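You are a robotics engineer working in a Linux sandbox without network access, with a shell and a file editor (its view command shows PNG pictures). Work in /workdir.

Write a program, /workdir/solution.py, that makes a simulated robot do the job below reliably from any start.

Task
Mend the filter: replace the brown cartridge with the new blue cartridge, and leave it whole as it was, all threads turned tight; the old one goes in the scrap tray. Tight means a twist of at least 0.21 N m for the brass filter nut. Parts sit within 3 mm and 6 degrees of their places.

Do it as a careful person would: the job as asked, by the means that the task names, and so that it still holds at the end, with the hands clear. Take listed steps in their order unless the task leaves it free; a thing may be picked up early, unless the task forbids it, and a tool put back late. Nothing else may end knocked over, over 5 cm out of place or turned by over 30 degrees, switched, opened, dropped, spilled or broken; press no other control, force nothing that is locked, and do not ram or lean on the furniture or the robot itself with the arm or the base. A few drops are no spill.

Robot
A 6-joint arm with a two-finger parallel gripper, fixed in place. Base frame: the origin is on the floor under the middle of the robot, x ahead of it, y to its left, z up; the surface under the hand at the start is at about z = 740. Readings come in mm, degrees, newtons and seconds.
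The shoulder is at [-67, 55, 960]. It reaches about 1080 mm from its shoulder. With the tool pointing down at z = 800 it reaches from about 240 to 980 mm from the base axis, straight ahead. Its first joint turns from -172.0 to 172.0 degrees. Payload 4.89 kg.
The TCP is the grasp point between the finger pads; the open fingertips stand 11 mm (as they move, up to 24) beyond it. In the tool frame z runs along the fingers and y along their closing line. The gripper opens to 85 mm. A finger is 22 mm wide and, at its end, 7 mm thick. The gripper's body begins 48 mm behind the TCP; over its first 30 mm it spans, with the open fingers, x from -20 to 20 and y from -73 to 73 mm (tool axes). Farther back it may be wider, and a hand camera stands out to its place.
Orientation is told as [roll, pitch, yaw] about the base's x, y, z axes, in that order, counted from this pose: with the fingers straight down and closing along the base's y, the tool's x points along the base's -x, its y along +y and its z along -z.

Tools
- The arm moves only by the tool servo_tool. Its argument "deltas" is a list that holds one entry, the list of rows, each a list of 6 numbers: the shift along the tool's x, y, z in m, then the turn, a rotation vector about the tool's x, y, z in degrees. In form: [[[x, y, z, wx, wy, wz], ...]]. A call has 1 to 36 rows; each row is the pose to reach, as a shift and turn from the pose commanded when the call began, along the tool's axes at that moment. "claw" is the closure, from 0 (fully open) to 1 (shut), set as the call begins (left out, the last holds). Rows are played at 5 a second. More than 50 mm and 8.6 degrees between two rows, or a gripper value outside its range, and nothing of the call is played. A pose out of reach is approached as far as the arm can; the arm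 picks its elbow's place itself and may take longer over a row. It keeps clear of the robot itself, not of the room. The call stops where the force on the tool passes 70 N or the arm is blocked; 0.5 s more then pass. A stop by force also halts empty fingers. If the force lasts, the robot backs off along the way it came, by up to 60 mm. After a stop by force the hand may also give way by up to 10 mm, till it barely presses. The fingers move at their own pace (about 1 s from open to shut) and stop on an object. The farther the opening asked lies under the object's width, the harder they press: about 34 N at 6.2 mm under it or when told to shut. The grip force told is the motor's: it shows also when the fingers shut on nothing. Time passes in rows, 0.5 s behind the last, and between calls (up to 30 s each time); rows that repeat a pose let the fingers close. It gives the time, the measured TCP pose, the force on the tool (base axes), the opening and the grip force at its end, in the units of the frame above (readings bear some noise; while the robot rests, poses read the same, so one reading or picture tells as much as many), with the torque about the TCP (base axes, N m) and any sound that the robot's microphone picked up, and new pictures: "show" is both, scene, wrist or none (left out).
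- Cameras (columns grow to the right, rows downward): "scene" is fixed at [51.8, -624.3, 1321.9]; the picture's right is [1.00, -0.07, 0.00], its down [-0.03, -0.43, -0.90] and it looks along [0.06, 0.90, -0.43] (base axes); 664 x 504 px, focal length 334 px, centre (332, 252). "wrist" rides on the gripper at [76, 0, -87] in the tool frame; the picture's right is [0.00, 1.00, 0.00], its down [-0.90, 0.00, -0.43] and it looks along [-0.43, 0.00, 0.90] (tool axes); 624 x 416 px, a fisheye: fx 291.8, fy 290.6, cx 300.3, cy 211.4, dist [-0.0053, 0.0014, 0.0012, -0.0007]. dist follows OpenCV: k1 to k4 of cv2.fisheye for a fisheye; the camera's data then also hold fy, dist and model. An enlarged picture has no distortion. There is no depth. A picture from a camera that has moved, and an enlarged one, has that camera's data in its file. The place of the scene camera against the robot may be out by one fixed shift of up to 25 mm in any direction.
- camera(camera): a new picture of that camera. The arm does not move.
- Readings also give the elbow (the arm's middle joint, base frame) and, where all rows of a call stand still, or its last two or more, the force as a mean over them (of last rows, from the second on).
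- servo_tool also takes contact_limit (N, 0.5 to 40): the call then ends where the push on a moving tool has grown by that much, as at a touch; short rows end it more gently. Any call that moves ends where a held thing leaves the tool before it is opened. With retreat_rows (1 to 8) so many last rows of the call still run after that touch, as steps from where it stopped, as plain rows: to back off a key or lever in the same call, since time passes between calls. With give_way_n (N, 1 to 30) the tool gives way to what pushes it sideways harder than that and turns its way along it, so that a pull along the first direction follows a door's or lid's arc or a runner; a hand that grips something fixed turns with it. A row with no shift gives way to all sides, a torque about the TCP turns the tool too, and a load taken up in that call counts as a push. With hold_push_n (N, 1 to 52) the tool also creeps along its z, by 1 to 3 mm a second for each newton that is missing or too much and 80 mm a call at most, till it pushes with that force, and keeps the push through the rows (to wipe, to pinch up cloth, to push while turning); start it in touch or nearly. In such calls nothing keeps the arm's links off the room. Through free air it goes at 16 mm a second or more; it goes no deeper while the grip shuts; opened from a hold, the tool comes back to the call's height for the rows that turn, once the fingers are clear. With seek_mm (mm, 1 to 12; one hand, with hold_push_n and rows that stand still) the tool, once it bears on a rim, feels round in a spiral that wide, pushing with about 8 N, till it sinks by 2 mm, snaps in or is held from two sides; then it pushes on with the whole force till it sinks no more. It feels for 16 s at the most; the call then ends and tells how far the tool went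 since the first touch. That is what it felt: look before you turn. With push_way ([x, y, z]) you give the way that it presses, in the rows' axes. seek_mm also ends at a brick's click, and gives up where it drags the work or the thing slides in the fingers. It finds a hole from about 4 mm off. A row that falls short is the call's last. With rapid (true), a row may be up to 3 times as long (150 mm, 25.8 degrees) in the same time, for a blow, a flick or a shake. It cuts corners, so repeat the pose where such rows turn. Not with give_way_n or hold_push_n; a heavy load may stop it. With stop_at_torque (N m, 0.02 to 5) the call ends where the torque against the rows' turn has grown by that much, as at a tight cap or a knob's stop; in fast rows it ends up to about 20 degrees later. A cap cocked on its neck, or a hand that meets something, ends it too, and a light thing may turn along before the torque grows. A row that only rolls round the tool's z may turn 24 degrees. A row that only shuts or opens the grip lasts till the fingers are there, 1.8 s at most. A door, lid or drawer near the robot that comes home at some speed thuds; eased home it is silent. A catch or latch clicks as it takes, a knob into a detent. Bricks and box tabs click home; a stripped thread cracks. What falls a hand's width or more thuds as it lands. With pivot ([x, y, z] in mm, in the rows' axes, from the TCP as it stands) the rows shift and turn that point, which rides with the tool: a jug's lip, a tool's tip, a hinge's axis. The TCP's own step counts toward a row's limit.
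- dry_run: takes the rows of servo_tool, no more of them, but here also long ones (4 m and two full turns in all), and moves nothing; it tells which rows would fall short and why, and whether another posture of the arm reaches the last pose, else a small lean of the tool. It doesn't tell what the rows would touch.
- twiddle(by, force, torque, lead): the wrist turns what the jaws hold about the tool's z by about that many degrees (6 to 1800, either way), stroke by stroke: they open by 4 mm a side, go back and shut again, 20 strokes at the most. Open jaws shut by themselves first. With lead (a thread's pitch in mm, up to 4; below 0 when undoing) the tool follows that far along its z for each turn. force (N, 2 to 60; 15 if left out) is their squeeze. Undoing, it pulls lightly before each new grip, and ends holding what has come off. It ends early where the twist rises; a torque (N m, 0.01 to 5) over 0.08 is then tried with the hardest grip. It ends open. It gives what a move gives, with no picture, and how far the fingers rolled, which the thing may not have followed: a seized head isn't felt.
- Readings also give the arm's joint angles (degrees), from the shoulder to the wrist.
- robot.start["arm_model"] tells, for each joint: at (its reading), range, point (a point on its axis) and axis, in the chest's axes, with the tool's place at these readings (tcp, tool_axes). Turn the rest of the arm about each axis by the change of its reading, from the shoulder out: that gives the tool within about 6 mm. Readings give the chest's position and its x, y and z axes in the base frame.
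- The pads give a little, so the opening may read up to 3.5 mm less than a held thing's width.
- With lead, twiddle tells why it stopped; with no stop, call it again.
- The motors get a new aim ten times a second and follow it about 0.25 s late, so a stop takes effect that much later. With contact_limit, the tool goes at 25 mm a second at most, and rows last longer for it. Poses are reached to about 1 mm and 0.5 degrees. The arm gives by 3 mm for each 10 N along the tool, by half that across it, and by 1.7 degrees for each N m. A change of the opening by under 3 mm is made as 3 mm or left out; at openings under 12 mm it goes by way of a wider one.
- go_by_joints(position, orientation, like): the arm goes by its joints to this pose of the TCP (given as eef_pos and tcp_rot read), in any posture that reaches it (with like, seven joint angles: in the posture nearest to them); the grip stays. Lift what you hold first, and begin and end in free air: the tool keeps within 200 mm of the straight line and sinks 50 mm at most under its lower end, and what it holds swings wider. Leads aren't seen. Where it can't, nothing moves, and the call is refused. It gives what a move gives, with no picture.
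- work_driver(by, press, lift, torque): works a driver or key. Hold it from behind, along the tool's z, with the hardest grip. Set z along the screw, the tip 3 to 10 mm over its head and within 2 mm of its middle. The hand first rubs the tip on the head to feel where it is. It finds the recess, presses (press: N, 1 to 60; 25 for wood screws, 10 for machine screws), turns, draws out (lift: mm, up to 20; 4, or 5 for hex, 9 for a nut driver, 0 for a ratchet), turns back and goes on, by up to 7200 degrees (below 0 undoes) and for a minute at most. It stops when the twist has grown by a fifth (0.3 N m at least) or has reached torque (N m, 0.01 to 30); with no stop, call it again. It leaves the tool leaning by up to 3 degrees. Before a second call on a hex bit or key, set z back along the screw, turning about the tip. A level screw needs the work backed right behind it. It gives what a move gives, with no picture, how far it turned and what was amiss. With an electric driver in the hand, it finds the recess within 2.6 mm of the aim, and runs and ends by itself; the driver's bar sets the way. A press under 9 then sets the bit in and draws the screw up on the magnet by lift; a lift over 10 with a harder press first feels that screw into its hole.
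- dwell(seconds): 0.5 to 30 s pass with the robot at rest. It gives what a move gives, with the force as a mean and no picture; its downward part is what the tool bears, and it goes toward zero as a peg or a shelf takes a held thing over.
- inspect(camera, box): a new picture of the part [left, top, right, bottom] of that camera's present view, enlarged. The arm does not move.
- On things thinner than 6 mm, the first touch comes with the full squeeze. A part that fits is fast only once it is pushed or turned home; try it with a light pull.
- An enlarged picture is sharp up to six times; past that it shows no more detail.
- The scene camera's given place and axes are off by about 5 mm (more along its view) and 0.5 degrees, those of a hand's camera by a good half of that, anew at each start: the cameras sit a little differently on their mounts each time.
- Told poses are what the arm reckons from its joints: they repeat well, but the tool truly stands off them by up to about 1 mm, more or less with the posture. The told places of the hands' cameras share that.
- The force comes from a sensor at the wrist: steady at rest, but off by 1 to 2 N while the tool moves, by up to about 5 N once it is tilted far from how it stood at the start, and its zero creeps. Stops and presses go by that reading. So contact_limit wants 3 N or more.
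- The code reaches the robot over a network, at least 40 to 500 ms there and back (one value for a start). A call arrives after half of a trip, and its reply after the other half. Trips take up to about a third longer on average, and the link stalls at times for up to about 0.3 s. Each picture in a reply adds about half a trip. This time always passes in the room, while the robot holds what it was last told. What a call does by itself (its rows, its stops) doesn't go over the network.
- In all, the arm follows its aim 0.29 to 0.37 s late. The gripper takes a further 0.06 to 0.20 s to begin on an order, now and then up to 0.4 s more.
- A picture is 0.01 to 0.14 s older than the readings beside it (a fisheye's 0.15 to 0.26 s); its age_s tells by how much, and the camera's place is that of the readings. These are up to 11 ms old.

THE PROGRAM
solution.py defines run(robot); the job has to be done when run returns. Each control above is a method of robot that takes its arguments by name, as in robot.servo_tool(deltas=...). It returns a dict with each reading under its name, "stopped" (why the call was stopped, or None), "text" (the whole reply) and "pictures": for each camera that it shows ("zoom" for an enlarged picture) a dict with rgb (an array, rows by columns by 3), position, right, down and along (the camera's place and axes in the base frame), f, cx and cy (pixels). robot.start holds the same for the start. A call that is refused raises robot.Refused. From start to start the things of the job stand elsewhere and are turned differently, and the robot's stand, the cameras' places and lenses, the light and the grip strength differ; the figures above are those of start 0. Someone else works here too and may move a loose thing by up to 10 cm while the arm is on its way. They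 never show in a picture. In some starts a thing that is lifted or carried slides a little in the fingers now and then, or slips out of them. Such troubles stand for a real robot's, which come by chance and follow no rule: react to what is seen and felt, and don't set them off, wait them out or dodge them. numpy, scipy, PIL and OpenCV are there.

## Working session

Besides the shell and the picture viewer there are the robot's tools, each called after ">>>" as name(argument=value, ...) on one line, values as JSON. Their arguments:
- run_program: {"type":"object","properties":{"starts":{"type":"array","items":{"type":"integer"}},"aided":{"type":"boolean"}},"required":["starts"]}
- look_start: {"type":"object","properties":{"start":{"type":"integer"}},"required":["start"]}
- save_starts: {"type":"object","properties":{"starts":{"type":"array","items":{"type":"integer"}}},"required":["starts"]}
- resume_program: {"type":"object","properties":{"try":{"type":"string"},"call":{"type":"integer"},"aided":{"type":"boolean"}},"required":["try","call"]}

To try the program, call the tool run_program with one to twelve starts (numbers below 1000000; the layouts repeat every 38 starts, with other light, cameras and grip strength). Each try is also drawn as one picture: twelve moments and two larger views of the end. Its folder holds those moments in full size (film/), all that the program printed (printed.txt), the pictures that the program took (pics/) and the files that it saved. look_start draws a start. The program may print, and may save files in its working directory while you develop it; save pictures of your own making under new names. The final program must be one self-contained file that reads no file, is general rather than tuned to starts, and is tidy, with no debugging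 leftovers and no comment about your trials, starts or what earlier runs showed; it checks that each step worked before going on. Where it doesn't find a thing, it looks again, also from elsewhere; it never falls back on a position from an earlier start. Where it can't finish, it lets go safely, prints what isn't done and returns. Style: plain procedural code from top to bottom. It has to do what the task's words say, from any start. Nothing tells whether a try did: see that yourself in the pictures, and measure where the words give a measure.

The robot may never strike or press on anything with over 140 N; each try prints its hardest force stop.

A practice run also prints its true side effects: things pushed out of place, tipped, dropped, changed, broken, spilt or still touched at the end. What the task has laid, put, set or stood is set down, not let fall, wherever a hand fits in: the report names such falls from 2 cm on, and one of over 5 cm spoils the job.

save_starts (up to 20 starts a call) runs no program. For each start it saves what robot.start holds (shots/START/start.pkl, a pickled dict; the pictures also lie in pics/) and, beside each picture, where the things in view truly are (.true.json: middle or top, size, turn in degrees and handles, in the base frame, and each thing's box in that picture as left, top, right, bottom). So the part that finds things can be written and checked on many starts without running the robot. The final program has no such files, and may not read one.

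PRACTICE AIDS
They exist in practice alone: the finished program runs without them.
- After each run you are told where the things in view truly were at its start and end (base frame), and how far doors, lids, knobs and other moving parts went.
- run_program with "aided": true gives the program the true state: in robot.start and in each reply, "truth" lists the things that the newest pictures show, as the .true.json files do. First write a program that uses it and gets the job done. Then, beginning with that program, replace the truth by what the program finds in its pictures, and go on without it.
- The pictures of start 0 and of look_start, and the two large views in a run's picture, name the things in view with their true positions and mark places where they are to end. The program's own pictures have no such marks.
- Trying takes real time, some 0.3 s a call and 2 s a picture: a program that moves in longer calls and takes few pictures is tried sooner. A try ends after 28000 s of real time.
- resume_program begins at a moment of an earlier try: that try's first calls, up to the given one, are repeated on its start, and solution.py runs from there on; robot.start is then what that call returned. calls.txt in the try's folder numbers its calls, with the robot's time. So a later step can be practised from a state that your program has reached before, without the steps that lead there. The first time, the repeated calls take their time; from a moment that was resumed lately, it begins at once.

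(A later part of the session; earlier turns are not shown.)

>>> run_program(starts=[0,11,25,26,27,28,29,30,31,32], aided=true)

```text
start 0: the program ran to its end; ended at 876 s after 527 calls; force stops 0; side effects: none; picture: runs/015_start0/film.png
truly, at the start (base frame, mm): blue cartridge middle [715.0, 522.0, 777.0], turned 101.0 degrees; strainer disc middle [590.0, 590.0, 867.0], turned -45.0 degrees; clear filter bowl middle [590.0, 590.0, 828.0], turned -45.0 degrees; brass filter nut middle [590.0, 590.0, 888.0], turned -45.0 degrees; brown cartridge middle [590.0, 590.0, 822.0], turned -45.0 degrees; scrap top [838.0, 343.0, 744.0], turned -45.0 degrees
truly, at the end (base frame, mm): blue cartridge middle [590.0, 591.0, 822.0], turned 178.0 degrees; strainer disc middle [590.0, 590.0, 867.0], turned -65.0 degrees; clear filter bowl middle [591.0, 590.0, 828.0], turned 122.0 degrees; brass filter nut middle [590.0, 590.0, 888.0], turned -157.0 degrees; brown cartridge middle [838.0, 343.0, 781.0], turned -63.0 degrees; scrap top [838.0, 343.0, 744.0], turned -45.0 degrees; leaflet middle [715.0, 884.0, 873.0], turned -35.0 degrees; scrap tray middle [838.0, 343.0, 752.0], turned -45.0 degrees
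Trying again: INJECTED drop of bowl.
The bowl has fallen over.
The bowl has fallen over.
Trying again: the brown cartridge slipped out of the fingers.
Trying again: INJECTED drop of blue cartridge.
The nut is down and took 0.32 N m.
The filter is mended.

start 11: the program ran to its end; ended at 441 s after 551 calls; force stops 0; side effects: none; picture: runs/015_start11/film.png
truly, at the start (base frame, mm): blue cartridge middle [197.0, 811.0, 777.0], turned -34.0 degrees; strainer disc middle [0.0, 835.0, 867.0], turned 0.0 degrees; clear filter bowl middle [0.0, 835.0, 828.0], turned 0.0 degrees; brass filter nut middle [0.0, 835.0, 888.0], turned 0.0 degrees; brown cartridge middle [0.0, 835.0, 822.0], turned 0.0 degrees; scrap top [350.0, 835.0, 744.0], turned 0.0 degrees
truly, at the end (base frame, mm): blue cartridge middle [197.0, 811.0, 777.0], turned -34.0 degrees; strainer disc middle [0.0, 835.0, 867.0], turned 0.0 degrees; clear filter bowl middle [-188.0, 640.0, 792.0], turned -94.0 degrees; brass filter nut middle [55.0, 674.0, 747.0], turned -82.0 degrees; brown cartridge middle [0.0, 835.0, 822.0], turned 0.0 degrees; scrap top [350.0, 835.0, 744.0], turned 0.0 degrees; leaflet middle [-47.0, 1045.0, 873.0], turned -9.0 degrees
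Trying again: the bowl slipped out of the fingers.
Stopped: the bowl was not found within reach. Not done: take off the bowl; take off the strainer disc; put the brown cartridge in the scrap tray; fit the blue cartridge; refit the strainer disc; refit the bowl; screw the nut tight.

start 25: the program ran to its end; ended at 966 s after 626 calls; force stops 0; side effects: none; picture: runs/015_start25/film.png
truly, at the start (base frame, mm): blue cartridge middle [458.0, -485.0, 777.0], turned 32.0 degrees; strainer disc middle [626.0, -485.0, 867.0], turned -135.0 degrees; clear filter bowl middle [626.0, -485.0, 828.0], turned -135.0 degrees; brass filter nut middle [626.0, -485.0, 888.0], turned -135.0 degrees; brown cartridge middle [626.0, -485.0, 822.0], turned -135.0 degrees; scrap top [378.0, -732.0, 744.0], turned -135.0 degrees
truly, at the end (base frame, mm): blue cartridge middle [625.0, -485.0, 822.0], turned -66.0 degrees; strainer disc middle [625.0, -485.0, 867.0], turned -158.0 degrees; clear filter bowl middle [625.0, -484.0, 828.0], turned 44.0 degrees; brass filter nut middle [626.0, -485.0, 888.0], turned 110.0 degrees; brown cartridge middle [377.0, -734.0, 781.0], turned -160.0 degrees; scrap top [378.0, -732.0, 744.0], turned -135.0 degrees; leaflet middle [947.0, -490.0, 873.0], turned -146.0 degrees; scrap tray middle [378.0, -732.0, 752.0], turned -135.0 degrees
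Trying again: INJECTED drop of bowl.
The bowl has fallen over.
The bowl has fallen over.
Trying again: INJECTED drop of blue cartridge.
The blue cartridge has fallen over.
The blue cartridge has fallen over.
The blue cartridge has fallen over.
The blue cartridge has fallen over.
Trying again: the arm would be in its own way.
The nut is down and took 0.36 N m.
The filter is mended.

start 26: the program ran to its end; ended at 987 s after 589 calls; force stops 0; side effects: none; picture: runs/015_start26/film.png
truly, at the start (base frame, mm): blue cartridge middle [600.0, 348.0, 777.0], turned 13.0 degrees; strainer disc middle [520.0, 520.0, 867.0], turned -45.0 degrees; clear filter bowl middle [520.0, 520.0, 828.0], turned -45.0 degrees; brass filter nut middle [520.0, 520.0, 888.0], turned -45.0 degrees; brown cartridge middle [520.0, 520.0, 822.0], turned -45.0 degrees; scrap top [767.0, 272.0, 744.0], turned -45.0 degrees
truly, at the end (base frame, mm): blue cartridge middle [520.0, 520.0, 822.0], turned 27.0 degrees; clear filter bowl middle [520.0, 519.0, 828.0], turned -64.0 degrees; brass filter nut middle [520.0, 520.0, 888.0], turned -83.0 degrees; brown cartridge middle [770.0, 271.0, 781.0], turned 8.0 degrees; scrap top [767.0, 272.0, 744.0], turned -45.0 degrees; leaflet middle [604.0, 737.0, 873.0], turned -49.0 degrees; scrap tray middle [767.0, 272.0, 752.0], turned -45.0 degrees
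Trying again: INJECTED drop of nut.
The nut has fallen over.
The nut has fallen over.
Trying again: INJECTED drop of brown cartridge.
The brown cartridge has fallen over.
The brown cartridge has fallen over.
Trying again: INJECTED drop of brown cartridge.
The nut is down and took 0.35 N m.
The filter is mended.

start 27: the program ran to its end; ended at 917 s after 548 calls; force stops 0; side effects: none; picture: runs/015_start27/film.png
truly, at the start (base frame, mm): blue cartridge middle [822.0, 566.0, 777.0], turned -70.0 degrees; strainer disc middle [626.0, 626.0, 867.0], turned -45.0 degrees; clear filter bowl middle [626.0, 626.0, 828.0], turned -45.0 degrees; brass filter nut middle [626.0, 626.0, 888.0], turned -45.0 degrees; brown cartridge middle [626.0, 626.0, 822.0], turned -45.0 degrees; scrap top [798.0, 385.0, 744.0], turned 95.0 degrees
truly, at the end (base frame, mm): blue cartridge middle [625.0, 625.0, 822.0], turned -61.0 degrees; strainer disc middle [626.0, 625.0, 867.0], turned -57.0 degrees; clear filter bowl middle [626.0, 626.0, 828.0], turned -33.0 degrees; brass filter nut middle [626.0, 626.0, 888.0], turned -42.0 degrees; brown cartridge middle [796.0, 383.0, 781.0], turned -47.0 degrees; scrap top [798.0, 385.0, 744.0], turned 95.0 degrees; leaflet middle [692.0, 905.0, 873.0], turned -65.0 degrees; scrap tray middle [798.0, 385.0, 752.0], turned 95.0 degrees
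Trying again: INJECTED drop of brown cartridge.
Trying again: INJECTED drop of brown cartridge.
Trying again: INJECTED drop of nut.
The nut has fallen over.
The nut has fallen over.
The nut has fallen over.
The nut is down and took 0.34 N m.
The filter is mended.

start 28: the program ran to its end; ended at 769 s after 393 calls; force stops 0; side effects: none; picture: runs/015_start28/film.png
truly, at the start (base frame, mm): blue cartridge middle [514.0, 413.0, 777.0], turned -67.0 degrees; strainer disc middle [555.0, 626.0, 867.0], turned -45.0 degrees; clear filter bowl middle [555.0, 626.0, 828.0], turned -45.0 degrees; brass filter nut middle [555.0, 626.0, 888.0], turned -45.0 degrees; brown cartridge middle [555.0, 626.0, 822.0], turned -45.0 degrees; scrap top [727.0, 479.0, 744.0], turned -3.0 degrees
truly, at the end (base frame, mm): blue cartridge middle [555.0, 626.0, 822.0], turned -45.0 degrees; clear filter bowl middle [555.0, 626.0, 828.0], turned -69.0 degrees; brass filter nut middle [555.0, 626.0, 888.0], turned -166.0 degrees; brown cartridge middle [727.0, 480.0, 781.0], turned -60.0 degrees; scrap top [727.0, 479.0, 744.0], turned -3.0 degrees; leaflet middle [580.0, 860.0, 873.0], turned -46.0 degrees; scrap tray middle [727.0, 479.0, 752.0], turned -3.0 degrees
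Trying again: the bowl slipped out of the fingers.
Trying again: the nut slipped out of the fingers.
The nut is down and took 0.35 N m.
The filter is mended.

start 29: the program ran to its end; ended at 828 s after 527 calls; force stops 0; side effects: none; picture: runs/015_start29/film.png
truly, at the start (base frame, mm): blue cartridge middle [750.0, 559.0, 777.0], turned -2.0 degrees; strainer disc middle [626.0, 626.0, 867.0], turned -45.0 degrees; clear filter bowl middle [626.0, 626.0, 828.0], turned -45.0 degrees; brass filter nut middle [626.0, 626.0, 888.0], turned -45.0 degrees; brown cartridge middle [626.0, 626.0, 822.0], turned -45.0 degrees; scrap top [767.0, 361.0, 744.0], turned 46.0 degrees
truly, at the end (base frame, mm): blue cartridge middle [626.0, 626.0, 822.0], turned 7.0 degrees; strainer disc middle [626.0, 626.0, 867.0], turned 101.0 degrees; clear filter bowl middle [626.0, 626.0, 828.0], turned -54.0 degrees; brass filter nut middle [626.0, 626.0, 888.0], turned -149.0 degrees; brown cartridge middle [769.0, 361.0, 781.0], turned -57.0 degrees; scrap top [767.0, 361.0, 744.0], turned 46.0 degrees; leaflet middle [806.0, 789.0, 873.0], turned -46.0 degrees; scrap tray middle [767.0, 361.0, 752.0], turned 46.0 degrees
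Trying again: INJECTED drop of brown cartridge.
The brown cartridge has fallen over.
Trying again: INJECTED drop of strainer disc.
The strainer disc has fallen over.
The strainer disc has fallen over.
The nut is down and took 0.34 N m.
The filter is mended.

start 30: the program ran to its end; ended at 807 s after 565 calls; force stops 0; side effects: none; picture: runs/015_start30/film.png
truly, at the start (base frame, mm): blue cartridge middle [627.0, -162.0, 777.0], turned 170.0 degrees; strainer disc middle [835.0, 50.0, 867.0], turned -90.0 degrees; clear filter bowl middle [835.0, 50.0, 828.0], turned -90.0 degrees; brass filter nut middle [835.0, 50.0, 888.0], turned -90.0 degrees; brown cartridge middle [835.0, 50.0, 822.0], turned -90.0 degrees; scrap top [835.0, -300.0, 744.0], turned -90.0 degrees
truly, at the end (base frame, mm): blue cartridge middle [740.0, -95.0, 760.0], turned -169.0 degrees; strainer disc middle [580.0, 209.0, 748.0], turned -90.0 degrees; clear filter bowl middle [754.0, 205.0, 792.0], turned -90.0 degrees; brass filter nut middle [665.0, 60.0, 747.0], turned 83.0 degrees; brown cartridge middle [836.0, -300.0, 781.0], turned -114.0 degrees; scrap top [835.0, -300.0, 744.0], turned -90.0 degrees; scrap tray middle [835.0, -300.0, 752.0], turned -90.0 degrees; leaflet middle [1034.0, 40.0, 873.0], turned -99.0 degrees
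Trying again: INJECTED drop of nut.
The nut has fallen over.
The nut has fallen over.
Trying again: INJECTED drop of blue cartridge.
The blue cartridge has fallen over.
The blue cartridge has fallen over.
The blue cartridge has fallen over.
The blue cartridge has fallen over.
The blue cartridge has fallen over.
The blue cartridge has fallen over.
The blue cartridge has fallen over.
The blue cartridge has fallen over.
Stopped: the blue cartridge could not be stood up. Not done: fit the blue cartridge; refit the strainer disc; refit the bowl; screw the nut tight.

start 31: the program ran to its end; ended at 750 s after 551 calls; force stops 0; side effects: none; picture: runs/015_start31/film.png
truly, at the start (base frame, mm): blue cartridge middle [480.0, 467.0, 777.0], turned 123.0 degrees; strainer disc middle [484.0, 696.0, 867.0], turned -45.0 degrees; clear filter bowl middle [484.0, 696.0, 828.0], turned -45.0 degrees; brass filter nut middle [484.0, 696.0, 888.0], turned -45.0 degrees; brown cartridge middle [484.0, 696.0, 822.0], turned -45.0 degrees; scrap top [732.0, 449.0, 744.0], turned -45.0 degrees
truly, at the end (base frame, mm): blue cartridge middle [588.0, 546.0, 760.0], turned -114.0 degrees; strainer disc middle [598.0, 355.0, 748.0], turned -45.0 degrees; clear filter bowl middle [159.0, 759.0, 792.0], turned -82.0 degrees; brass filter nut middle [314.0, 684.0, 747.0], turned -129.0 degrees; brown cartridge middle [732.0, 447.0, 781.0], turned -70.0 degrees; scrap top [732.0, 449.0, 744.0], turned -45.0 degrees; scrap tray middle [732.0, 449.0, 752.0], turned -45.0 degrees
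Trying again: INJECTED drop of bowl.
Trying again: INJECTED drop of blue cartridge.
The blue cartridge has fallen over.
The blue cartridge has fallen over.
The blue cartridge has fallen over.
The blue cartridge has fallen over.
The blue cartridge has fallen over.
The blue cartridge has fallen over.
The blue cartridge has fallen over.
The blue cartridge has fallen over.
Stopped: the blue cartridge could not be stood up. Not done: fit the blue cartridge; refit the strainer disc; refit the bowl; screw the nut tight.

start 32: the program ran to its end; ended at 924 s after 566 calls; force stops 0; side effects: none; picture: runs/015_start32/film.png
truly, at the start (base frame, mm): blue cartridge middle [660.0, 693.0, 777.0], turned -63.0 degrees; strainer disc middle [484.0, 697.0, 867.0], turned -45.0 degrees; clear filter bowl middle [484.0, 697.0, 828.0], turned -45.0 degrees; brass filter nut middle [484.0, 697.0, 888.0], turned -45.0 degrees; brown cartridge middle [484.0, 697.0, 822.0], turned -45.0 degrees; scrap top [732.0, 449.0, 744.0], turned -45.0 degrees
truly, at the end (base frame, mm): blue cartridge middle [484.0, 696.0, 822.0], turned -54.0 degrees; clear filter bowl middle [483.0, 697.0, 828.0], turned -165.0 degrees; brass filter nut middle [484.0, 697.0, 888.0], turned 134.0 degrees; brown cartridge middle [732.0, 450.0, 781.0], turned -71.0 degrees; scrap top [732.0, 449.0, 744.0], turned -45.0 degrees; leaflet middle [551.0, 1022.0, 873.0], turned -33.0 degrees; scrap tray middle [732.0, 449.0, 752.0], turned -45.0 degrees
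Trying again: INJECTED drop of nut.
The nut has fallen over.
The nut has fallen over.
Trying again: INJECTED drop of bowl.
The bowl has fallen over.
The bowl has fallen over.
Trying again: INJECTED drop of bowl.
The nut is down and took 0.31 N m.
The filter is mended.
```

```bash
cd /workdir; n=$(grep -n "slipped" runs/015_start11/log.txt | head -1 | cut -d: -f1); sed -n "$((n-3)),$((n+75))p" runs/015_start11/log.txt | grep -v " dry \| pic " | cut -c1-250
```

```text
   FIT fit_part<see_held<lift<lift top [   0.55  835.43 1021.58] d [-0.42 -0.59 -0.22] swing 0.02 found 1.00 cpu 0.0 true clear fil [1.0, 834.0, 970.0] tilt 0 yaw 3.0
#105 182.8 travel<lift<bring p[-116.2, 746.0, 1013.4] r[0.0, -14.9, 84.3] F[0.1, -0.3, -0.1] Tz0.01 g46.3/0.1 stopped in row 8: the held thing left the tool; the commanded pose is now the measured one
Trying again: the bowl slipped out of the fingers.
#106 184.5 set_opening<back_off<bring p[-116.6, 745.7, 1013.5] r[0.0, -14.8, 84.3] F[0.31, -0.21, -0.2] Tz0.01 g85.3/0.1
#107 185.6 back_off<bring<run p[-116.6, 745.7, 1013.5] r[0.0, -14.8, 84.3] F[0.29, -0.22, -0.2] Tz0.01 g85.3/0.0
#110 187.1 travel<lookout<search p[-114.9, 715.7, 969.1] r[0.0, -14.9, 93.0] F[-0.6, 0.3, -0.3] Tz-0.01 g85.3/0.0
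   SPOT blue/(20,) [195.  808.  738.9] 0.97
   SPOT brass/(8, 12) [ 53.28 672.9  738.9 ] 0.97
   LYING [([-239.0, 632.0, 768.0], 0.18), ([-59.0, 812.0, 768.0], 0.09), ([-155.0, 632.0, 768.0], 0.06)]
   GUESS bowl [  2.39 756.62 738.9 ] standing
#114 189.5 travel<hover_over<check_guess p[2.7, 757.4, 938.7] r[-0.1, -15.1, 84.4] F[-0.3, 0.0, 0.1] Tz0.0 g85.3/0.1
#116 193.2 hover_over<check_guess<check_guess p[1.8, 756.8, 880.7] r[-0.2, -15.1, 84.0] F[-0.4, -0.4, -0.4] Tz-0.01 g85.3/0.1
   FIT fit_part<see_standing<hover_over<check_guess top [ -2.56 754.06 844.47] d [-4.95 -2.56  0.57] swing 0.00 found 0.39 cpu 0.1 true brown car [0.0, 835.0, 822.0] tilt 0 yaw 0.0
   GUESSED None true [-188.0, 640.0, 792.0] 180 -94.0
   GUESS bowl [-66.61 759.62 738.9 ] standing
#120 195.3 travel<hover_over<check_guess p[2.4, 756.6, 938.3] r[-0.2, -15.1, 83.9] F[0.0, -0.4, -1.1] Tz-0.03 g85.3/0.0
#122 196.9 travel<hover_over<check_guess p[-66.4, 759.7, 939.0] r[0.3, -15.0, 89.4] F[0.1, -0.3, -0.7] Tz0.03 g85.3/0.2
#124 200.3 hover_over<check_guess<check_guess p[-67.0, 759.3, 879.9] r[0.3, -15.0, 89.4] F[0.0, 0.1, 0.2] Tz0.02 g85.3/0.0
   FIT fit_part<see_standing<hover_over<check_guess top [-55.47 750.71 848.85] d [11.14 -8.91  4.95] swing 0.00 found 0.45 cpu 0.0 true brown car [0.0, 835.0, 822.0] tilt 0 yaw 0.0
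   GUESSED None true [-188.0, 640.0, 792.0] 180 -94.0
   GUESS bowl [-246.61  849.62  738.9 ] standing
#128 202.4 travel<hover_over<check_guess p[-67.0, 759.3, 938.9] r[0.3, -14.9, 89.4] F[-0.5, -0.3, -0.6] Tz-0.04 g85.3/0.0
#130 204.8 travel<hover_over<check_guess p[-246.8, 849.0, 938.2] r[-0.4, -15.1, 101.3] F[-0.2, 0.3, -0.5] Tz-0.01 g85.3/0.0
#132 208.2 hover_over<check_guess<check_guess p[-246.9, 850.0, 879.9] r[0.1, -14.9, 101.2] F[-0.5, 0.0, 0.2] Tz0.0 g85.3/0.1
   FIT fit_part<see_standing<hover_over<check_guess top [-235.53  862.22  850.35] d [11.08 12.6   6.45] swing 0.00 found 0.31 cpu 0.0 true clear fil [-188.0, 640.0, 792.0] tilt 180 yaw -94.0
   GUESSED None true [-188.0, 640.0, 792.0] 180 -94.0
#136 210.2 travel<lookout<search p[-246.9, 849.8, 939.5] r[0.1, -14.9, 101.1] F[0.3, -0.4, -0.3] Tz0.01 g85.3/0.0
#138 213.0 travel<lookout<search p[-111.4, 676.1, 1068.4] r[-0.1, -15.3, 93.6] F[-0.2, 0.0, -0.3] Tz-0.01 g85.3/0.0
   SPOT blue/(20,) [199.  809.  738.9] 0.95
   SPOT brass/(8, 12) [ 54.28 670.9  738.9 ] 0.95
   LYING [([-341.0, 990.0, 768.0], 0.29), ([-181.0, 614.0, 768.0], 0.21), ([71.0, 806.0, 768.0], 0.12)]
   GUESS bowl [-317.61  937.62  738.9 ] standing
#181 220.6 travel<hover_over<check_guess p[-311.8, 930.8, 939.3] r[0.3, -24.7, 103.4] F[-0.1, 1.3, -1.1] Tz0.03 g85.3/0.1 out of reach, approached as far as the arm can: row 12 (row 12: joint 3 at its end (1 is at the shoulder); short by 10.0 mm and 
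```

```bash
cd /workdir && n=$(grep -n "INJECTED drop of blue" runs/015_start30/log.txt | head -1 | cut -d: -f1); sed -n "$((n)),$((n+130))p" runs/015_start30/log.txt | grep -v " dry \| pic \|SPOT" | cut -c1-230 | head -80
```

```text
Trying again: INJECTED drop of blue cartridge.
#308 462.5 set_opening<back_off<bring p[769.2, -98.9, 969.8] r[0.1, -14.7, -6.5] F[-0.42, 0.41, -0.1] Tz-0.02 g66.4/0.1
#309 463.7 back_off<bring<run p[769.2, -98.9, 969.8] r[0.1, -14.7, -6.5] F[-0.42, 0.43, -0.11] Tz-0.03 g66.4/0.1
#312 465.4 travel<lookout<search p[740.9, -89.4, 969.7] r[-0.1, -15.2, -18.7] F[0.3, 0.7, -0.3] Tz-0.02 g66.4/0.0
   LYING [([843.0, -121.0, 760.0], 0.91), ([855.0, -145.0, 760.0], 0.0), ([855.0, -145.0, 760.0], 0.0)]
   GUESS blue cartridge [ 842.98 -120.96  760.5 ] lying
#316 468.0 travel<lookout<check_guess p[852.2, -124.2, 938.7] r[-0.1, 0.2, -18.3] F[-0.9, 0.7, 0.0] Tz-0.01 g66.4/0.0
   FALLEN mid [ 844.2  -122.15  760.68] axis [-0.92  0.4   0.02] found 0.94
   GUESSED (array([ 844.24, -122.16,  760.5 ]), array([-0.92,  0.4 ,  0.  ])) true [845.0, -123.0, 761.0] 90 -113.0
The blue cartridge has fallen over.
#321 474.2 take_fallen<locate<grasp p[845.0, -122.1, 835.2] r[0.1, 0.1, -23.5] F[-0.4, 1.0, -0.4] Tz0.01 g66.4/0.1
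#322 475.4 set_opening<take_fallen<locate p[845.0, -122.0, 835.4] r[0.0, 0.0, -23.5] F[-0.5, 1.16, -0.22] Tz0.0 g66.4/0.0
#323 476.8 settle<take_fallen<locate p[844.1, -121.7, 809.5] r[0.0, 0.0, -23.5] F[-0.4, 0.8, -0.1] Tz-0.01 g66.4/0.1
#324 478.0 settle<take_fallen<locate p[844.2, -123.0, 810.5] r[0.1, 0.0, -23.5] F[-0.6, 0.8, -0.2] Tz0.02 g66.4/0.1
#325 479.2 settle<take_fallen<locate p[843.8, -121.9, 809.4] r[0.0, 0.0, -23.5] F[-0.4, 0.9, -0.2] Tz0.01 g66.4/0.1
#326 480.4 settle<take_fallen<locate p[844.0, -122.0, 810.6] r[0.0, 0.0, -23.5] F[-0.7, 1.0, -1.0] Tz0.0 g66.4/0.0
#327 485.1 take_fallen<locate<grasp p[844.7, -122.5, 765.3] r[0.1, 0.1, -23.0] F[-0.6, 0.6, 0.1] Tz0.02 g66.4/0.1
#328 486.9 set_opening<close_on<take_fallen p[844.7, -122.4, 765.4] r[0.1, 0.1, -23.0] F[-0.67, 0.9, 0.17] Tz0.01 g40.4/35.8
#330 489.9 put_fallen<locate<grasp p[844.6, -122.4, 833.3] r[0.1, 0.1, -23.0] F[-0.4, 0.6, -2.2] Tz-0.02 g40.4/35.9
#334 492.7 travel<put_fallen<locate p[844.5, -122.1, 954.5] r[0.1, 0.1, -23.0] F[-0.9, 0.1, -2.2] Tz-0.02 g40.4/36.1
#336 497.1 travel<put_fallen<locate p[739.5, -94.4, 954.2] r[-0.2, 0.1, 100.5] F[-0.5, 0.5, -1.3] Tz0.01 g40.4/35.9
#338 500.0 put_fallen<locate<grasp p[739.9, -94.5, 832.8] r[-0.2, 0.1, 100.9] F[-0.9, 0.5, -1.1] Tz-0.01 g40.4/36.2
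#340 503.5 put_fallen<locate<grasp p[739.3, -94.9, 777.8] r[0.3, 0.2, 100.9] F[-0.6, 0.8, -1.3] Tz-0.01 g40.4/36.2
#341 506.6 feel_to<put_fallen<locate p[739.5, -95.2, 765.5] r[0.3, 0.2, 100.9] F[-0.7, 0.5, 0.0] Tz0.01 g40.4/35.6 stopped in row 12: touch
#342 508.1 set_opening<release<put_fallen p[739.5, -95.2, 765.6] r[0.3, 0.2, 100.9] F[-0.66, 0.41, 0.03] Tz0.0 g66.4/0.1
#344 511.7 put_fallen<locate<grasp p[738.8, -95.0, 860.0] r[0.3, 0.2, 100.9] F[-0.7, 0.6, -0.8] Tz-0.01 g66.4/0.0
#347 513.8 travel<lookout<search p[738.5, -94.8, 939.9] r[0.3, 0.2, 100.9] F[-0.1, -0.1, -1.4] Tz-0.02 g66.4/0.1
#349 518.1 travel<lookout<search p[711.9, -84.9, 969.6] r[-0.3, -15.2, -18.9] F[-0.4, 1.2, -0.3] Tz-0.05 g66.4/0.0
   LYING [([738.0, -93.0, 760.0], 1.0), ([734.0, -125.0, 760.0], 0.0), ([734.0, -125.0, 760.0], 0.0)]
   GUESS blue cartridge [738.  -93.  760.5] lying
#353 520.1 travel<lookout<check_guess p[747.5, -96.3, 939.1] r[0.1, 0.1, -19.4] F[-1.0, 1.0, -0.5] Tz0.0 g66.4/0.1
   FALLEN mid [738.65 -93.   759.23] axis [-0.19  0.98  0.01] found 1.00
   GUESSED (array([738.37, -92.9 , 760.5 ]), array([-0.19,  0.98,  0.  ])) true [739.0, -95.0, 760.0] 90 11.0
The blue cartridge has fallen over.
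#358 526.3 take_fallen<locate<grasp p[738.6, -92.8, 834.9] r[-0.1, 0.0, -78.8] F[-0.5, 1.0, 0.1] Tz0.02 g66.4/0.0
#359 527.5 set_opening<take_fallen<locate p[738.6, -92.8, 835.1] r[-0.1, 0.0, -78.8] F[-0.44, 1.01, 0.09] Tz0.02 g66.4/0.1
#360 528.9 settle<take_fallen<locate p[738.3, -92.7, 810.0] r[0.4, 0.2, -79.3] F[-1.2, 0.8, -0.2] Tz0.0 g66.4/0.1
#361 530.2 settle<take_fallen<locate p[738.3, -92.6, 810.0] r[-0.1, 0.0, -78.8] F[-0.8, 1.0, -0.2] Tz0.01 g66.4/0.0
#362 535.0 take_fallen<locate<grasp p[738.1, -93.0, 764.9] r[-0.1, 0.0, -79.3] F[-0.8, 0.8, 0.3] Tz0.02 g66.4/0.0
#363 536.8 set_opening<close_on<take_fallen p[738.1, -93.0, 765.0] r[-0.1, 0.0, -79.3] F[-0.81, 0.77, 0.31] Tz0.01 g40.4/35.4
#365 539.8 put_fallen<locate<grasp p[737.7, -92.8, 832.9] r[-0.1, 0.0, -79.3] F[-0.9, 0.9, -2.1] Tz0.0 g40.4/35.2
#371 543.0 put_fallen<locate<grasp p[740.4, -95.0, 833.1] r[0.1, -0.1, -139.1] F[-0.9, 1.2, -1.4] Tz0.0 g40.4/35.1
#373 546.5 put_fallen<locate<grasp p[739.8, -95.5, 777.2] r[0.1, -0.1, -139.0] F[-0.8, 1.1, -1.2] Tz0.0 g40.4/35.1
#374 549.5 feel_to<put_fallen<locate p[740.5, -95.5, 765.0] r[0.1, 0.0, -139.0] F[-0.3, 0.7, -0.2] Tz0.01 g40.4/35.8 stopped in row 11: touch
#375 551.1 set_opening<release<put_fallen p[740.5, -95.5, 765.0] r[0.1, 0.0, -139.0] F[-0.45, 0.9, -0.34] Tz0.01 g66.4/0.1
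#377 554.6 put_fallen<locate<grasp p[740.0, -94.9, 860.0] r[0.1, 0.0, -139.0] F[-0.4, 0.7, -0.7] Tz-0.01 g66.4/0.0
#380 556.7 travel<lookout<search p[740.0, -95.0, 939.7] r[0.1, 0.0, -139.0] F[-0.6, 0.8, -0.6] Tz0.0 g66.4/0.1
#382 561.1 travel<lookout<search p[711.8, -85.3, 969.7] r[0.3, -15.1, -19.5] F[-0.9, 0.7, -0.5] Tz-0.03 g66.4/0.1
   LYING [([738.0, -93.0, 760.0], 0.82), ([726.0, -121.0, 760.0], 0.0), ([726.0, -121.0, 760.0], 0.0)]
   GUESS blue cartridge [738.  -93.  760.5] lying
#386 563.1 travel<lookout<check_guess p[747.0, -96.6, 938.4] r[-0.1, 0.4, -19.0] F[-0.7, 0.9, -0.3] Tz0.02 g66.4/0.0
   FALLEN mid [738.48 -95.63 760.51] axis [-0.76 -0.65  0.01] found 1.00
   GUESSED (array([738.49, -95.63, 760.5 ]), array([-0.76, -0.65,  0.  ])) true [739.0, -97.0, 760.0] 90 -49.0
The blue cartridge has fallen over.
#391 569.2 take_fallen<locate<grasp p[739.3, -96.1, 835.3] r[-0.3, -0.1, 40.8] F[-1.0, 0.9, -0.5] Tz0.01 g66.4/0.1
#392 570.4 set_opening<take_fallen<locate p[739.3, -96.1, 835.3] r[-0.3, -0.1, 40.7] F[-0.98, 0.73, -0.55] Tz0.01 g66.4/0.1
#393 571.8 settle<take_fallen<locate p[738.6, -95.2, 809.9] r[-0.1, 0.0, 40.9] F[-1.1, 1.2, -0.5] Tz0.02 g66.4/0.1
#394 576.3 take_fallen<locate<grasp p[738.0, -95.4, 765.0] r[-0.1, 0.0, 40.9] F[-1.4, 0.8, -0.1] Tz0.01 g66.4/0.1
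#395 578.1 set_opening<close_on<take_fallen p[738.0, -95.5, 765.1] r[-0.1, 0.0, 40.9] F[-1.33, 0.6, 0.02] Tz0.01 g40.4/34.4
#397 581.1 put_fallen<locate<grasp p[738.0, -95.9, 832.9] r[-0.1, 0.0, 40.9] F[-0.7, 0.4, -2.1] Tz-0.02 g40.4/34.5
#401 584.1 put_fallen<locate<grasp p[740.5, -95.2, 833.7] r[0.2, -0.2, 100.8] F[-0.8, 1.2, -2.0] Tz0.01 g40.4/34.5
#403 587.6 put_fallen<locate<grasp p[739.7, -95.7, 776.6] r[0.2, -0.2, 100.8] F[-0.4, 0.8, -1.6] Tz-0.01 g40.4/34.4
#404 590.5 feel_to<put_fallen<locate p[740.1, -95.8, 765.0] r[0.1, 0.1, 100.7] F[0.0, 0.8, -0.5] Tz-0.01 g40.4/35.1 stopped in row 11: touch
#405 592.1 set_opening<release<put_fallen p[740.2, -95.8, 765.1] r[0.1, 0.1, 100.7] F[-0.17, 0.69, -0.56] Tz-0.01 g66.4/0.1
#407 595.6 put_fallen<locate<grasp p[739.4, -95.6, 860.1] r[0.1, 0.1, 100.7] F[-0.4, 0.3, -1.1] Tz0.0 g66.4/0.0
#410 597.7 travel<lookout<search p[739.3, -95.7, 939.4] r[0.1, 0.1, 100.7] F[-0.8, 0.8, -1.6] Tz0.0 g66.4/0.0
#412 602.0 travel<lookout<search p[712.2, -85.3, 970.0] r[0.2, -15.1, -19.2] F[-0.3, 0.9, -1.1] Tz-0.03 g66.4/0.1
   LYING [([738.0, -93.0, 760.0], 0.99), ([730.0, -125.0, 760.0], 0.0), ([730.0, -125.0, 760.0], 0.0)]
   GUESS blue cartridge [738.  -93.  760.5] lying
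#416 604.0 travel<lookout<check_guess p[746.7, -96.3, 939.2] r[0.1, 0.0, -19.2] F[-0.7, 0.2, -0.6] Tz0.01 g66.4/0.0
   FALLEN mid [739.42 -94.59 759.36] axis [-0.19  0.98  0.01] found 1.00
   GUESSED (array([739.16, -94.5 , 760.5 ]), array([-0.19,  0.98,  0.  ])) true [740.0, -96.0, 760.0] 90 11.0
The blue cartridge has fallen over.
#421 610.1 take_fallen<locate<grasp p[739.7, -95.2, 834.8] r[-0.2, 0.0, -78.9] F[-0.5, 0.1, -0.3] Tz0.01 g66.4/0.1
#422 611.3 set_opening<take_fallen<locate p[739.6, -95.2, 834.8] r[-0.2, 0.0, -78.8] F[-0.56, 0.43, -0.35] Tz0.01 g66.4/0.1
#423 612.7 settle<take_fallen<locate p[739.2, -94.3, 810.0] r[-0.2, 0.0, -79.3] F[-1.2, 0.6, -0.5] Tz0.0 g66.4/0.0
#424 617.5 take_fallen<locate<grasp p[739.3, -94.1, 765.2] r[0.3, 0.1, -79.3] F[-0.9, 0.4, -0.1] Tz0.0 g66.4/0.1
#425 619.2 set_opening<close_on<take_fallen p[739.3, -94.0, 765.3] r[0.3, 0.1, -78.8] F[-0.5, 0.38, -0.01] Tz0.01 g40.4/34.8
#427 622.2 put_fallen<locate<grasp p[739.5, -94.5, 833.2] r[0.3, 0.1, -78.8] F[-0.4, 0.7, -2.4] Tz0.0 g40.4/34.9
#431 625.2 travel<put_fallen<locate p[739.6, -94.5, 833.4] r[0.0, -0.2, -19.6] F[-0.8, 0.8, -2.0] Tz-0.01 g40.4/34.8
```

```bash
cd /workdir && ls runs/015_start11/pics | head -60 | tr '\n' ' '; grep -n " pic " runs/015_start11/log.txt | sed -n 14,40p | cut -c1-80; cat dev/cat.py
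```

```text
000_scene.json 000_scene.png 000_wrist.json 000_wrist.png 004_wrist.json 004_wrist.png 008_zoom.json 008_zoom.png 011_zoom.json 011_zoom.png 015_zoom.json 015_zoom.png 018_zoom.json 018_zoom.png 022_zoom.json 022_zoom.png 034_zoom.json 034_zoom.png 096_zoom.json 096_zoom.png 100_wrist.json 100_wrist.png 102_zoom.json 102_zoom.png 111_zoom.json 111_zoom.png 119_zoom.json 119_zoom.png 127_zoom.json 127_zoom.png 136_wrist.json 136_wrist.png 143_zoom.json 143_zoom.png 151_zoom.json 151_zoom.png 160_zoom.json 160_zoom.png 166_wrist.json 166_wrist.png 212_zoom.json 212_zoom.png 221_zoom.json 221_zoom.png 229_zoom.json 229_zoom.png 236_wrist.json 236_wrist.png 242_zoom.json 242_zoom.png 251_zoom.json 251_zoom.png 257_wrist.json 257_wrist.png 258_zoom.json 258_zoom.png 263_wrist.json 263_wrist.png 269_zoom.json 269_zoom.png 112:#111 pic look<lookout<search
119:#117 pic close_up<see_standing<hover_over
126:#125 pic close_up<see_standing<hover_over
133:#133 pic close_up<see_standing<hover_over
138:#139 pic look<lookout<search
185:#184 pic close_up<see_standing<hover_over
193:#192 pic close_up<see_standing<hover_over
200:#200 pic close_up<see_standing<hover_over
205:#206 pic look<lookout<search
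212:#212 pic close_up<see_standing<hover_over
219:#220 pic close_up<see_standing<hover_over
225:#226 pic look<lookout<check_guess
226:#227 pic close_up<see_lying<check_guess
230:#231 pic look<lookout<search
237:#237 pic close_up<see_standing<hover_over
244:#245 pic close_up<see_standing<hover_over
251:#253 pic close_up<see_standing<hover_over
256:#259 pic look<lookout<search
263:#265 pic close_up<see_standing<hover_over
270:#273 pic close_up<see_standing<hover_over
275:#279 pic look<lookout<search
282:#285 pic close_up<see_standing<hover_over
287:#291 pic look<lookout<search
333:#336 pic close_up<see_standing<hover_over
340:#344 pic close_up<see_standing<hover_over
346:#351 pic look<lookout<search
353:#357 pic close_up<see_standing<hover_over
import sys, cv2, numpy as np
# usage: cat.py out cols height files...
out, cols, H = sys.argv[1], int(sys.argv[2]), int(sys.argv[3])
ims=[cv2.imread(f) for f in sys.argv[4:]]
ims=[cv2.resize(i,(int(i.shape[1]*H/i.shape[0]),H),interpolation=cv2.INTER_AREA) for i in ims]
for i,f in zip(ims,sys.argv[4:]): cv2.putText(i,f.split('/')[-1][:-4],(3,14),0,0.5,(0,255,0),1)
rows=[np.hstack(ims[i:i+cols]) for i in range(0,len(ims),cols)]
W=max(r.shape[1] for r in rows)
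cv2.imwrite(out,np.vstack([np.pad(r,((0,0),(0,W-r.shape[1]),(0,0))) for r in rows]))
```

```bash
cd /workdir && p=runs/015_start11/pics; python3 dev/cat.py /tmp/a.png 2 416 $p/136_wrist.png $p/166_wrist.png $p/236_wrist.png $p/257_wrist.png $p/258_zoom.png $p/263_wrist.png; grep -n "GUESS \|GUESSED\|FALLEN" runs/015_start11/log.txt | cut -c1-110 | head -30
```

```text
116:   GUESS bowl [  2.39 756.62 738.9 ] standing
121:   GUESSED None true [-188.0, 640.0, 792.0] 180 -94.0
122:   GUESS bowl [-66.61 759.62 738.9 ] standing
128:   GUESSED None true [-188.0, 640.0, 792.0] 180 -94.0
129:   GUESS bowl [-246.61  849.62  738.9 ] standing
135:   GUESSED None true [-188.0, 640.0, 792.0] 180 -94.0
142:   GUESS bowl [-317.61  937.62  738.9 ] standing
187:   GUESSED None true [-188.0, 640.0, 792.0] 180 -94.0
188:   GUESS bowl [-173.61  634.62  738.9 ] standing
195:   GUESSED None true [-188.0, 640.0, 792.0] 180 -94.0
196:   GUESS bowl [ -2.61 748.62 738.9 ] standing
202:   GUESSED None true [-188.0, 640.0, 792.0] 180 -94.0
209:   GUESS bowl [-347.61  679.62  738.9 ] standing
214:   GUESSED None true [-188.0, 640.0, 792.0] 180 -94.0
215:   GUESS bowl [-116.61  634.62  738.9 ] standing
221:   GUESSED None true [-188.0, 640.0, 792.0] 180 -94.0
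222:   GUESS bowl [-416.61  693.62  767.9 ] lying
227:   FALLEN mid [-404.61  699.62  767.9 ] axis [-0.73  0.68  0.  ] found 0.00
228:   GUESSED None true [-188.0, 640.0, 792.0] 180 -94.0
234:   GUESS bowl [114.39 703.62 738.9 ] standing
239:   GUESSED None true [-188.0, 640.0, 792.0] 180 -94.0
240:   GUESS bowl [-29.61 763.62 738.9 ] standing
246:   GUESSED None true [-188.0, 640.0, 792.0] 180 -94.0
247:   GUESS bowl [-119.61  757.62  738.9 ] standing
253:   GUESSED None true [-188.0, 640.0, 792.0] 180 -94.0
260:   GUESS bowl [ 37.19 803.99 738.9 ] standing
265:   GUESSED None true [-188.0, 640.0, 792.0] 180 -94.0
266:   GUESS bowl [-40.81 809.99 738.9 ] standing
272:   GUESSED None true [-188.0, 640.0, 792.0] 180 -94.0
279:   GUESS bowl [-215.14  629.93  738.9 ] standing
```

View /tmp/a.png

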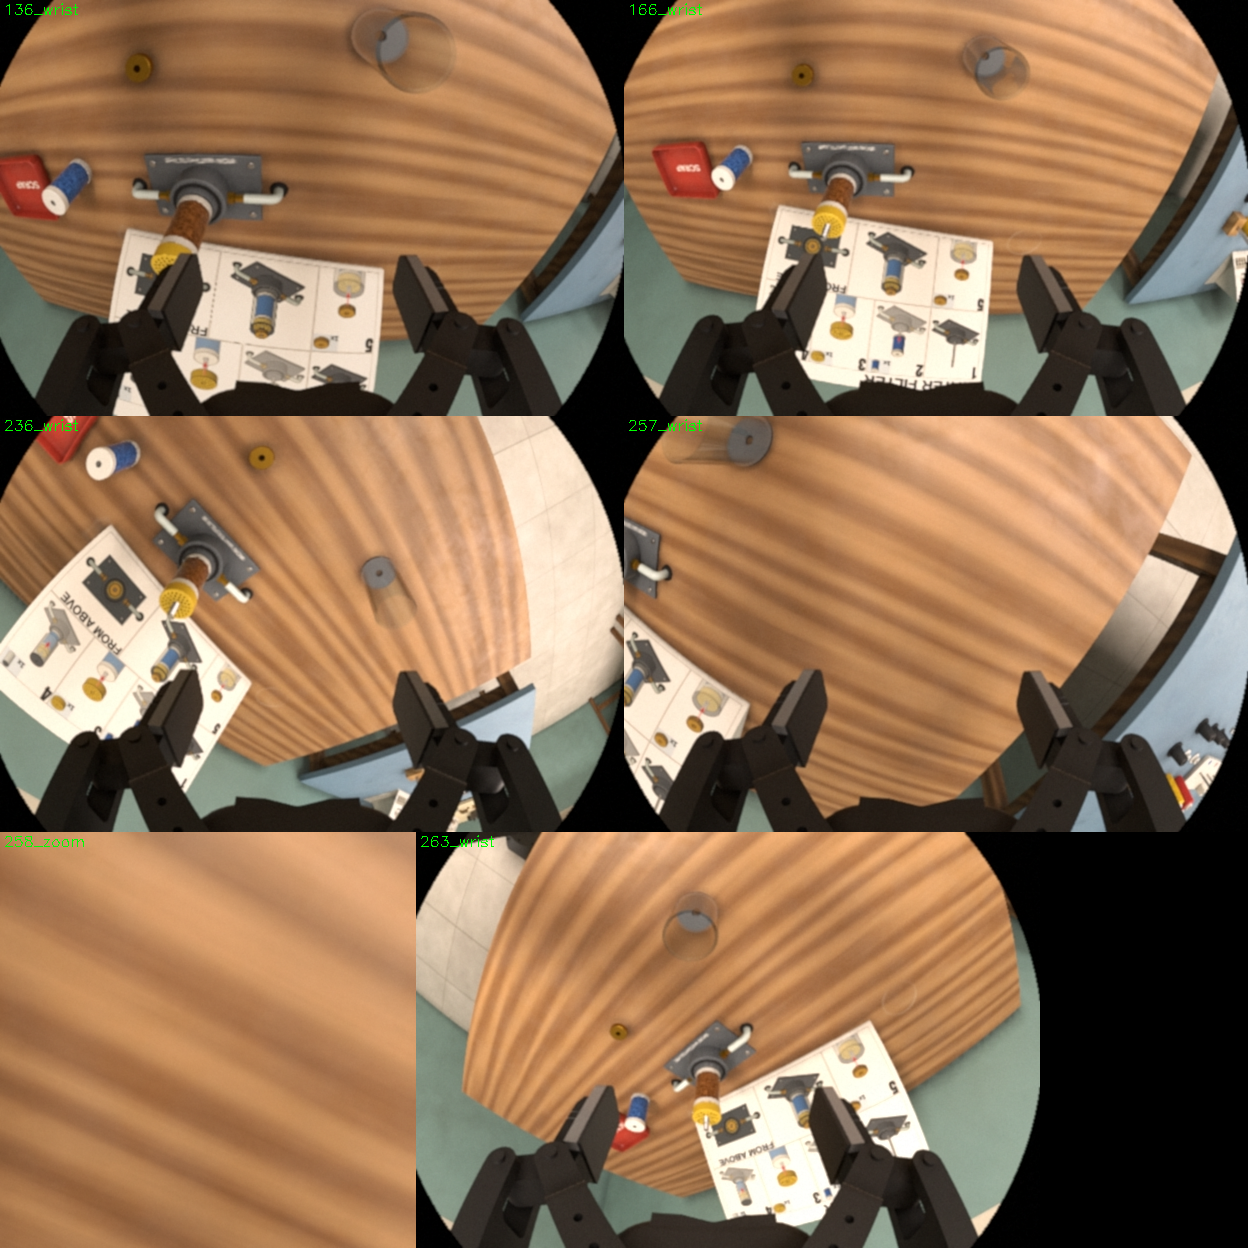

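```bash
cd /workdir && n=$(grep -n "own way" runs/015_start25/log.txt | head -1 | cut -d: -f1); sed -n "$((n-14)),$((n+12))p" runs/015_start25/log.txt | grep -v " pic \|SPOT" | cut -c1-230; echo; grep "GUESSED\|UNDER\|fallen over\|Trying" runs/015_start25/log.txt | cut -c1-170 | tail -16
```

```text
   UNDER 0.014
   GUESSED (array([ 724.11, -185.81,  746.82]), array([0., 0., 1.])) true [723.0, -186.0, 748.0] 0 -134.0
#489 719.8 settle<grasp<bring p[724.1, -185.8, 795.7] r[-0.1, 0.0, -27.3] F[-0.4, 0.7, -0.1] Tz0.04 g66.0/0.0
#490 723.0 grasp<bring<run p[724.3, -186.2, 763.9] r[0.2, -0.1, -26.9] F[-0.2, 0.6, -0.2] Tz0.02 g66.0/0.0
   FIT fit_part<see_standing<grasp<bring top [ 724.12 -185.98  754.9 ] d [ 0.   -0.17 -0.6 ] swing 0.00 found 0.99 cpu 0.0 true strainer  [723.0, -186.0, 748.0] tilt 0 yaw -134.0
#492 725.0 set_opening<close_on<grasp p[724.4, -186.2, 764.2] r[0.2, -0.2, -26.9] F[-0.2, 0.63, -0.02] Tz0.02 g42.8/33.5
#494 729.1 lift<lift<bring p[724.3, -186.2, 942.5] r[0.2, -0.1, -26.9] F[-0.2, 0.6, -1.0] Tz0.01 g42.8/33.1
   FIT fit_part<see_held<lift<lift top [ 723.95 -186.06  932.8 ] d [ 0.03 -0.09 -1.  ] swing 0.21 found 0.95 cpu 0.0 true strainer  [723.0, -186.0, 926.0] tilt 0 yaw -134.0
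#497 735.8 travel<lift<bring p[335.8, -468.4, 943.0] r[0.0, -0.1, -50.8] F[0.2, 0.9, -0.7] Tz0.01 g42.8/33.3
#498 dry would fall short: row 2 (row 2: the arm would meet the robot's body; short by 3.0 mm and 5.0 degrees; no clear posture r
#499 737.1 lift<bring<run p[334.3, -468.4, 939.9] r[0.1, -0.1, -50.7] F[0.1, 0.7, -0.6] Tz0.0 g42.8/33.0
#500 dry would fall short: row 11 (row 11: the arm would meet the robot's body; short by 5.0 mm and 8.0 degrees; another posture 
Trying again: the arm would be in its own way.
#501 738.5 lift<lift<bring p[334.5, -468.0, 943.0] r[0.1, -0.1, -50.7] F[-0.1, 0.5, -0.7] Tz-0.03 g42.8/33.2
   FIT fit_part<see_held<lift<lift top [ 334.06 -467.85  933.46] d [-0.16 -0.11  0.16] swing 0.01 found 0.91 cpu 0.0 true strainer  [334.0, -467.0, 926.0] tilt 0 yaw -158.0
#504 742.8 travel<thread_on<bring p[625.7, -486.4, 941.3] r[0.0, 0.1, -51.2] F[-0.7, 0.9, -0.4] Tz0.0 g42.8/32.9
   FIT fit_part<see_held<thread_on<bring top [ 625.72 -485.93  931.53] d [ 0.49  0.3  -0.24] swing 0.08 found 0.92 cpu 0.0 true strainer  [625.0, -486.0, 925.0] tilt 0 yaw -159.0
#506 744.3 settle<thread_on<bring p[627.2, -485.2, 934.1] r[0.0, 0.1, -51.2] F[-0.4, 0.9, -0.2] Tz0.03 g42.8/33.2
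#507 745.5 settle<thread_on<bring p[625.8, -485.1, 933.3] r[0.0, 0.1, -50.7] F[0.0, 0.7, -0.4] Tz0.03 g42.8/33.6
#509 751.2 feel_to<thread_on<bring p[626.1, -485.3, 883.5] r[0.0, 0.0, -50.7] F[-0.1, 0.6, 0.2] Tz0.02 g42.8/33.1 stopped in row 23: touch
#510 752.8 set_opening<release<thread_on p[626.1, -485.3, 883.5] r[0.0, 0.0, -50.8] F[-0.24, 0.75, -0.14] Tz0.03 g65.5/0.1
#511 754.8 thread_on<bring<run p[626.4, -484.7, 927.7] r[0.0, 0.0, -50.8] F[0.1, 0.7, -0.4] Tz0.0 g65.5/0.1

   GUESSED (array([ 349.01, -428.35,  760.5 ]), array([-0.04,  1.  ,  0.  ])) true [349.0, -428.0, 761.0] 90 2.0
The blue cartridge has fallen over.
   GUESSED (array([ 353.27, -461.26,  760.5 ]), array([-0.61,  0.79,  0.  ])) true [353.0, -461.0, 761.0] 90 -142.0
The blue cartridge has fallen over.
   GUESSED (array([ 349.01, -464.37,  760.5 ]), array([-0.84,  0.54,  0.  ])) true [349.0, -464.0, 761.0] 90 58.0
The blue cartridge has fallen over.
   GUESSED (array([ 350.09, -463.43,  760.5 ]), array([-0.37, -0.93,  0.  ])) true [350.0, -463.0, 760.0] 90 158.0
The blue cartridge has fallen over.
   UNDER 0.008
   GUESSED (array([ 350.09, -466.52,  776.26]), array([0., 0., 1.])) true [350.0, -465.0, 777.0] 0 -87.0
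   UNDER 0.014
   GUESSED (array([ 724.11, -185.81,  746.82]), array([0., 0., 1.])) true [723.0, -186.0, 748.0] 0 -134.0
Trying again: the arm would be in its own way.
   GUESSED (array([ 439.22, -315.52,  791.93]), array([0., 0., 1.])) true [439.0, -315.0, 792.0] 0 40.0
   UNDER 0.016
   GUESSED (array([ 615.58, -315.01,  745.92]), array([0., 0., 1.])) true [615.0, -315.0, 747.0] 0 145.0
```

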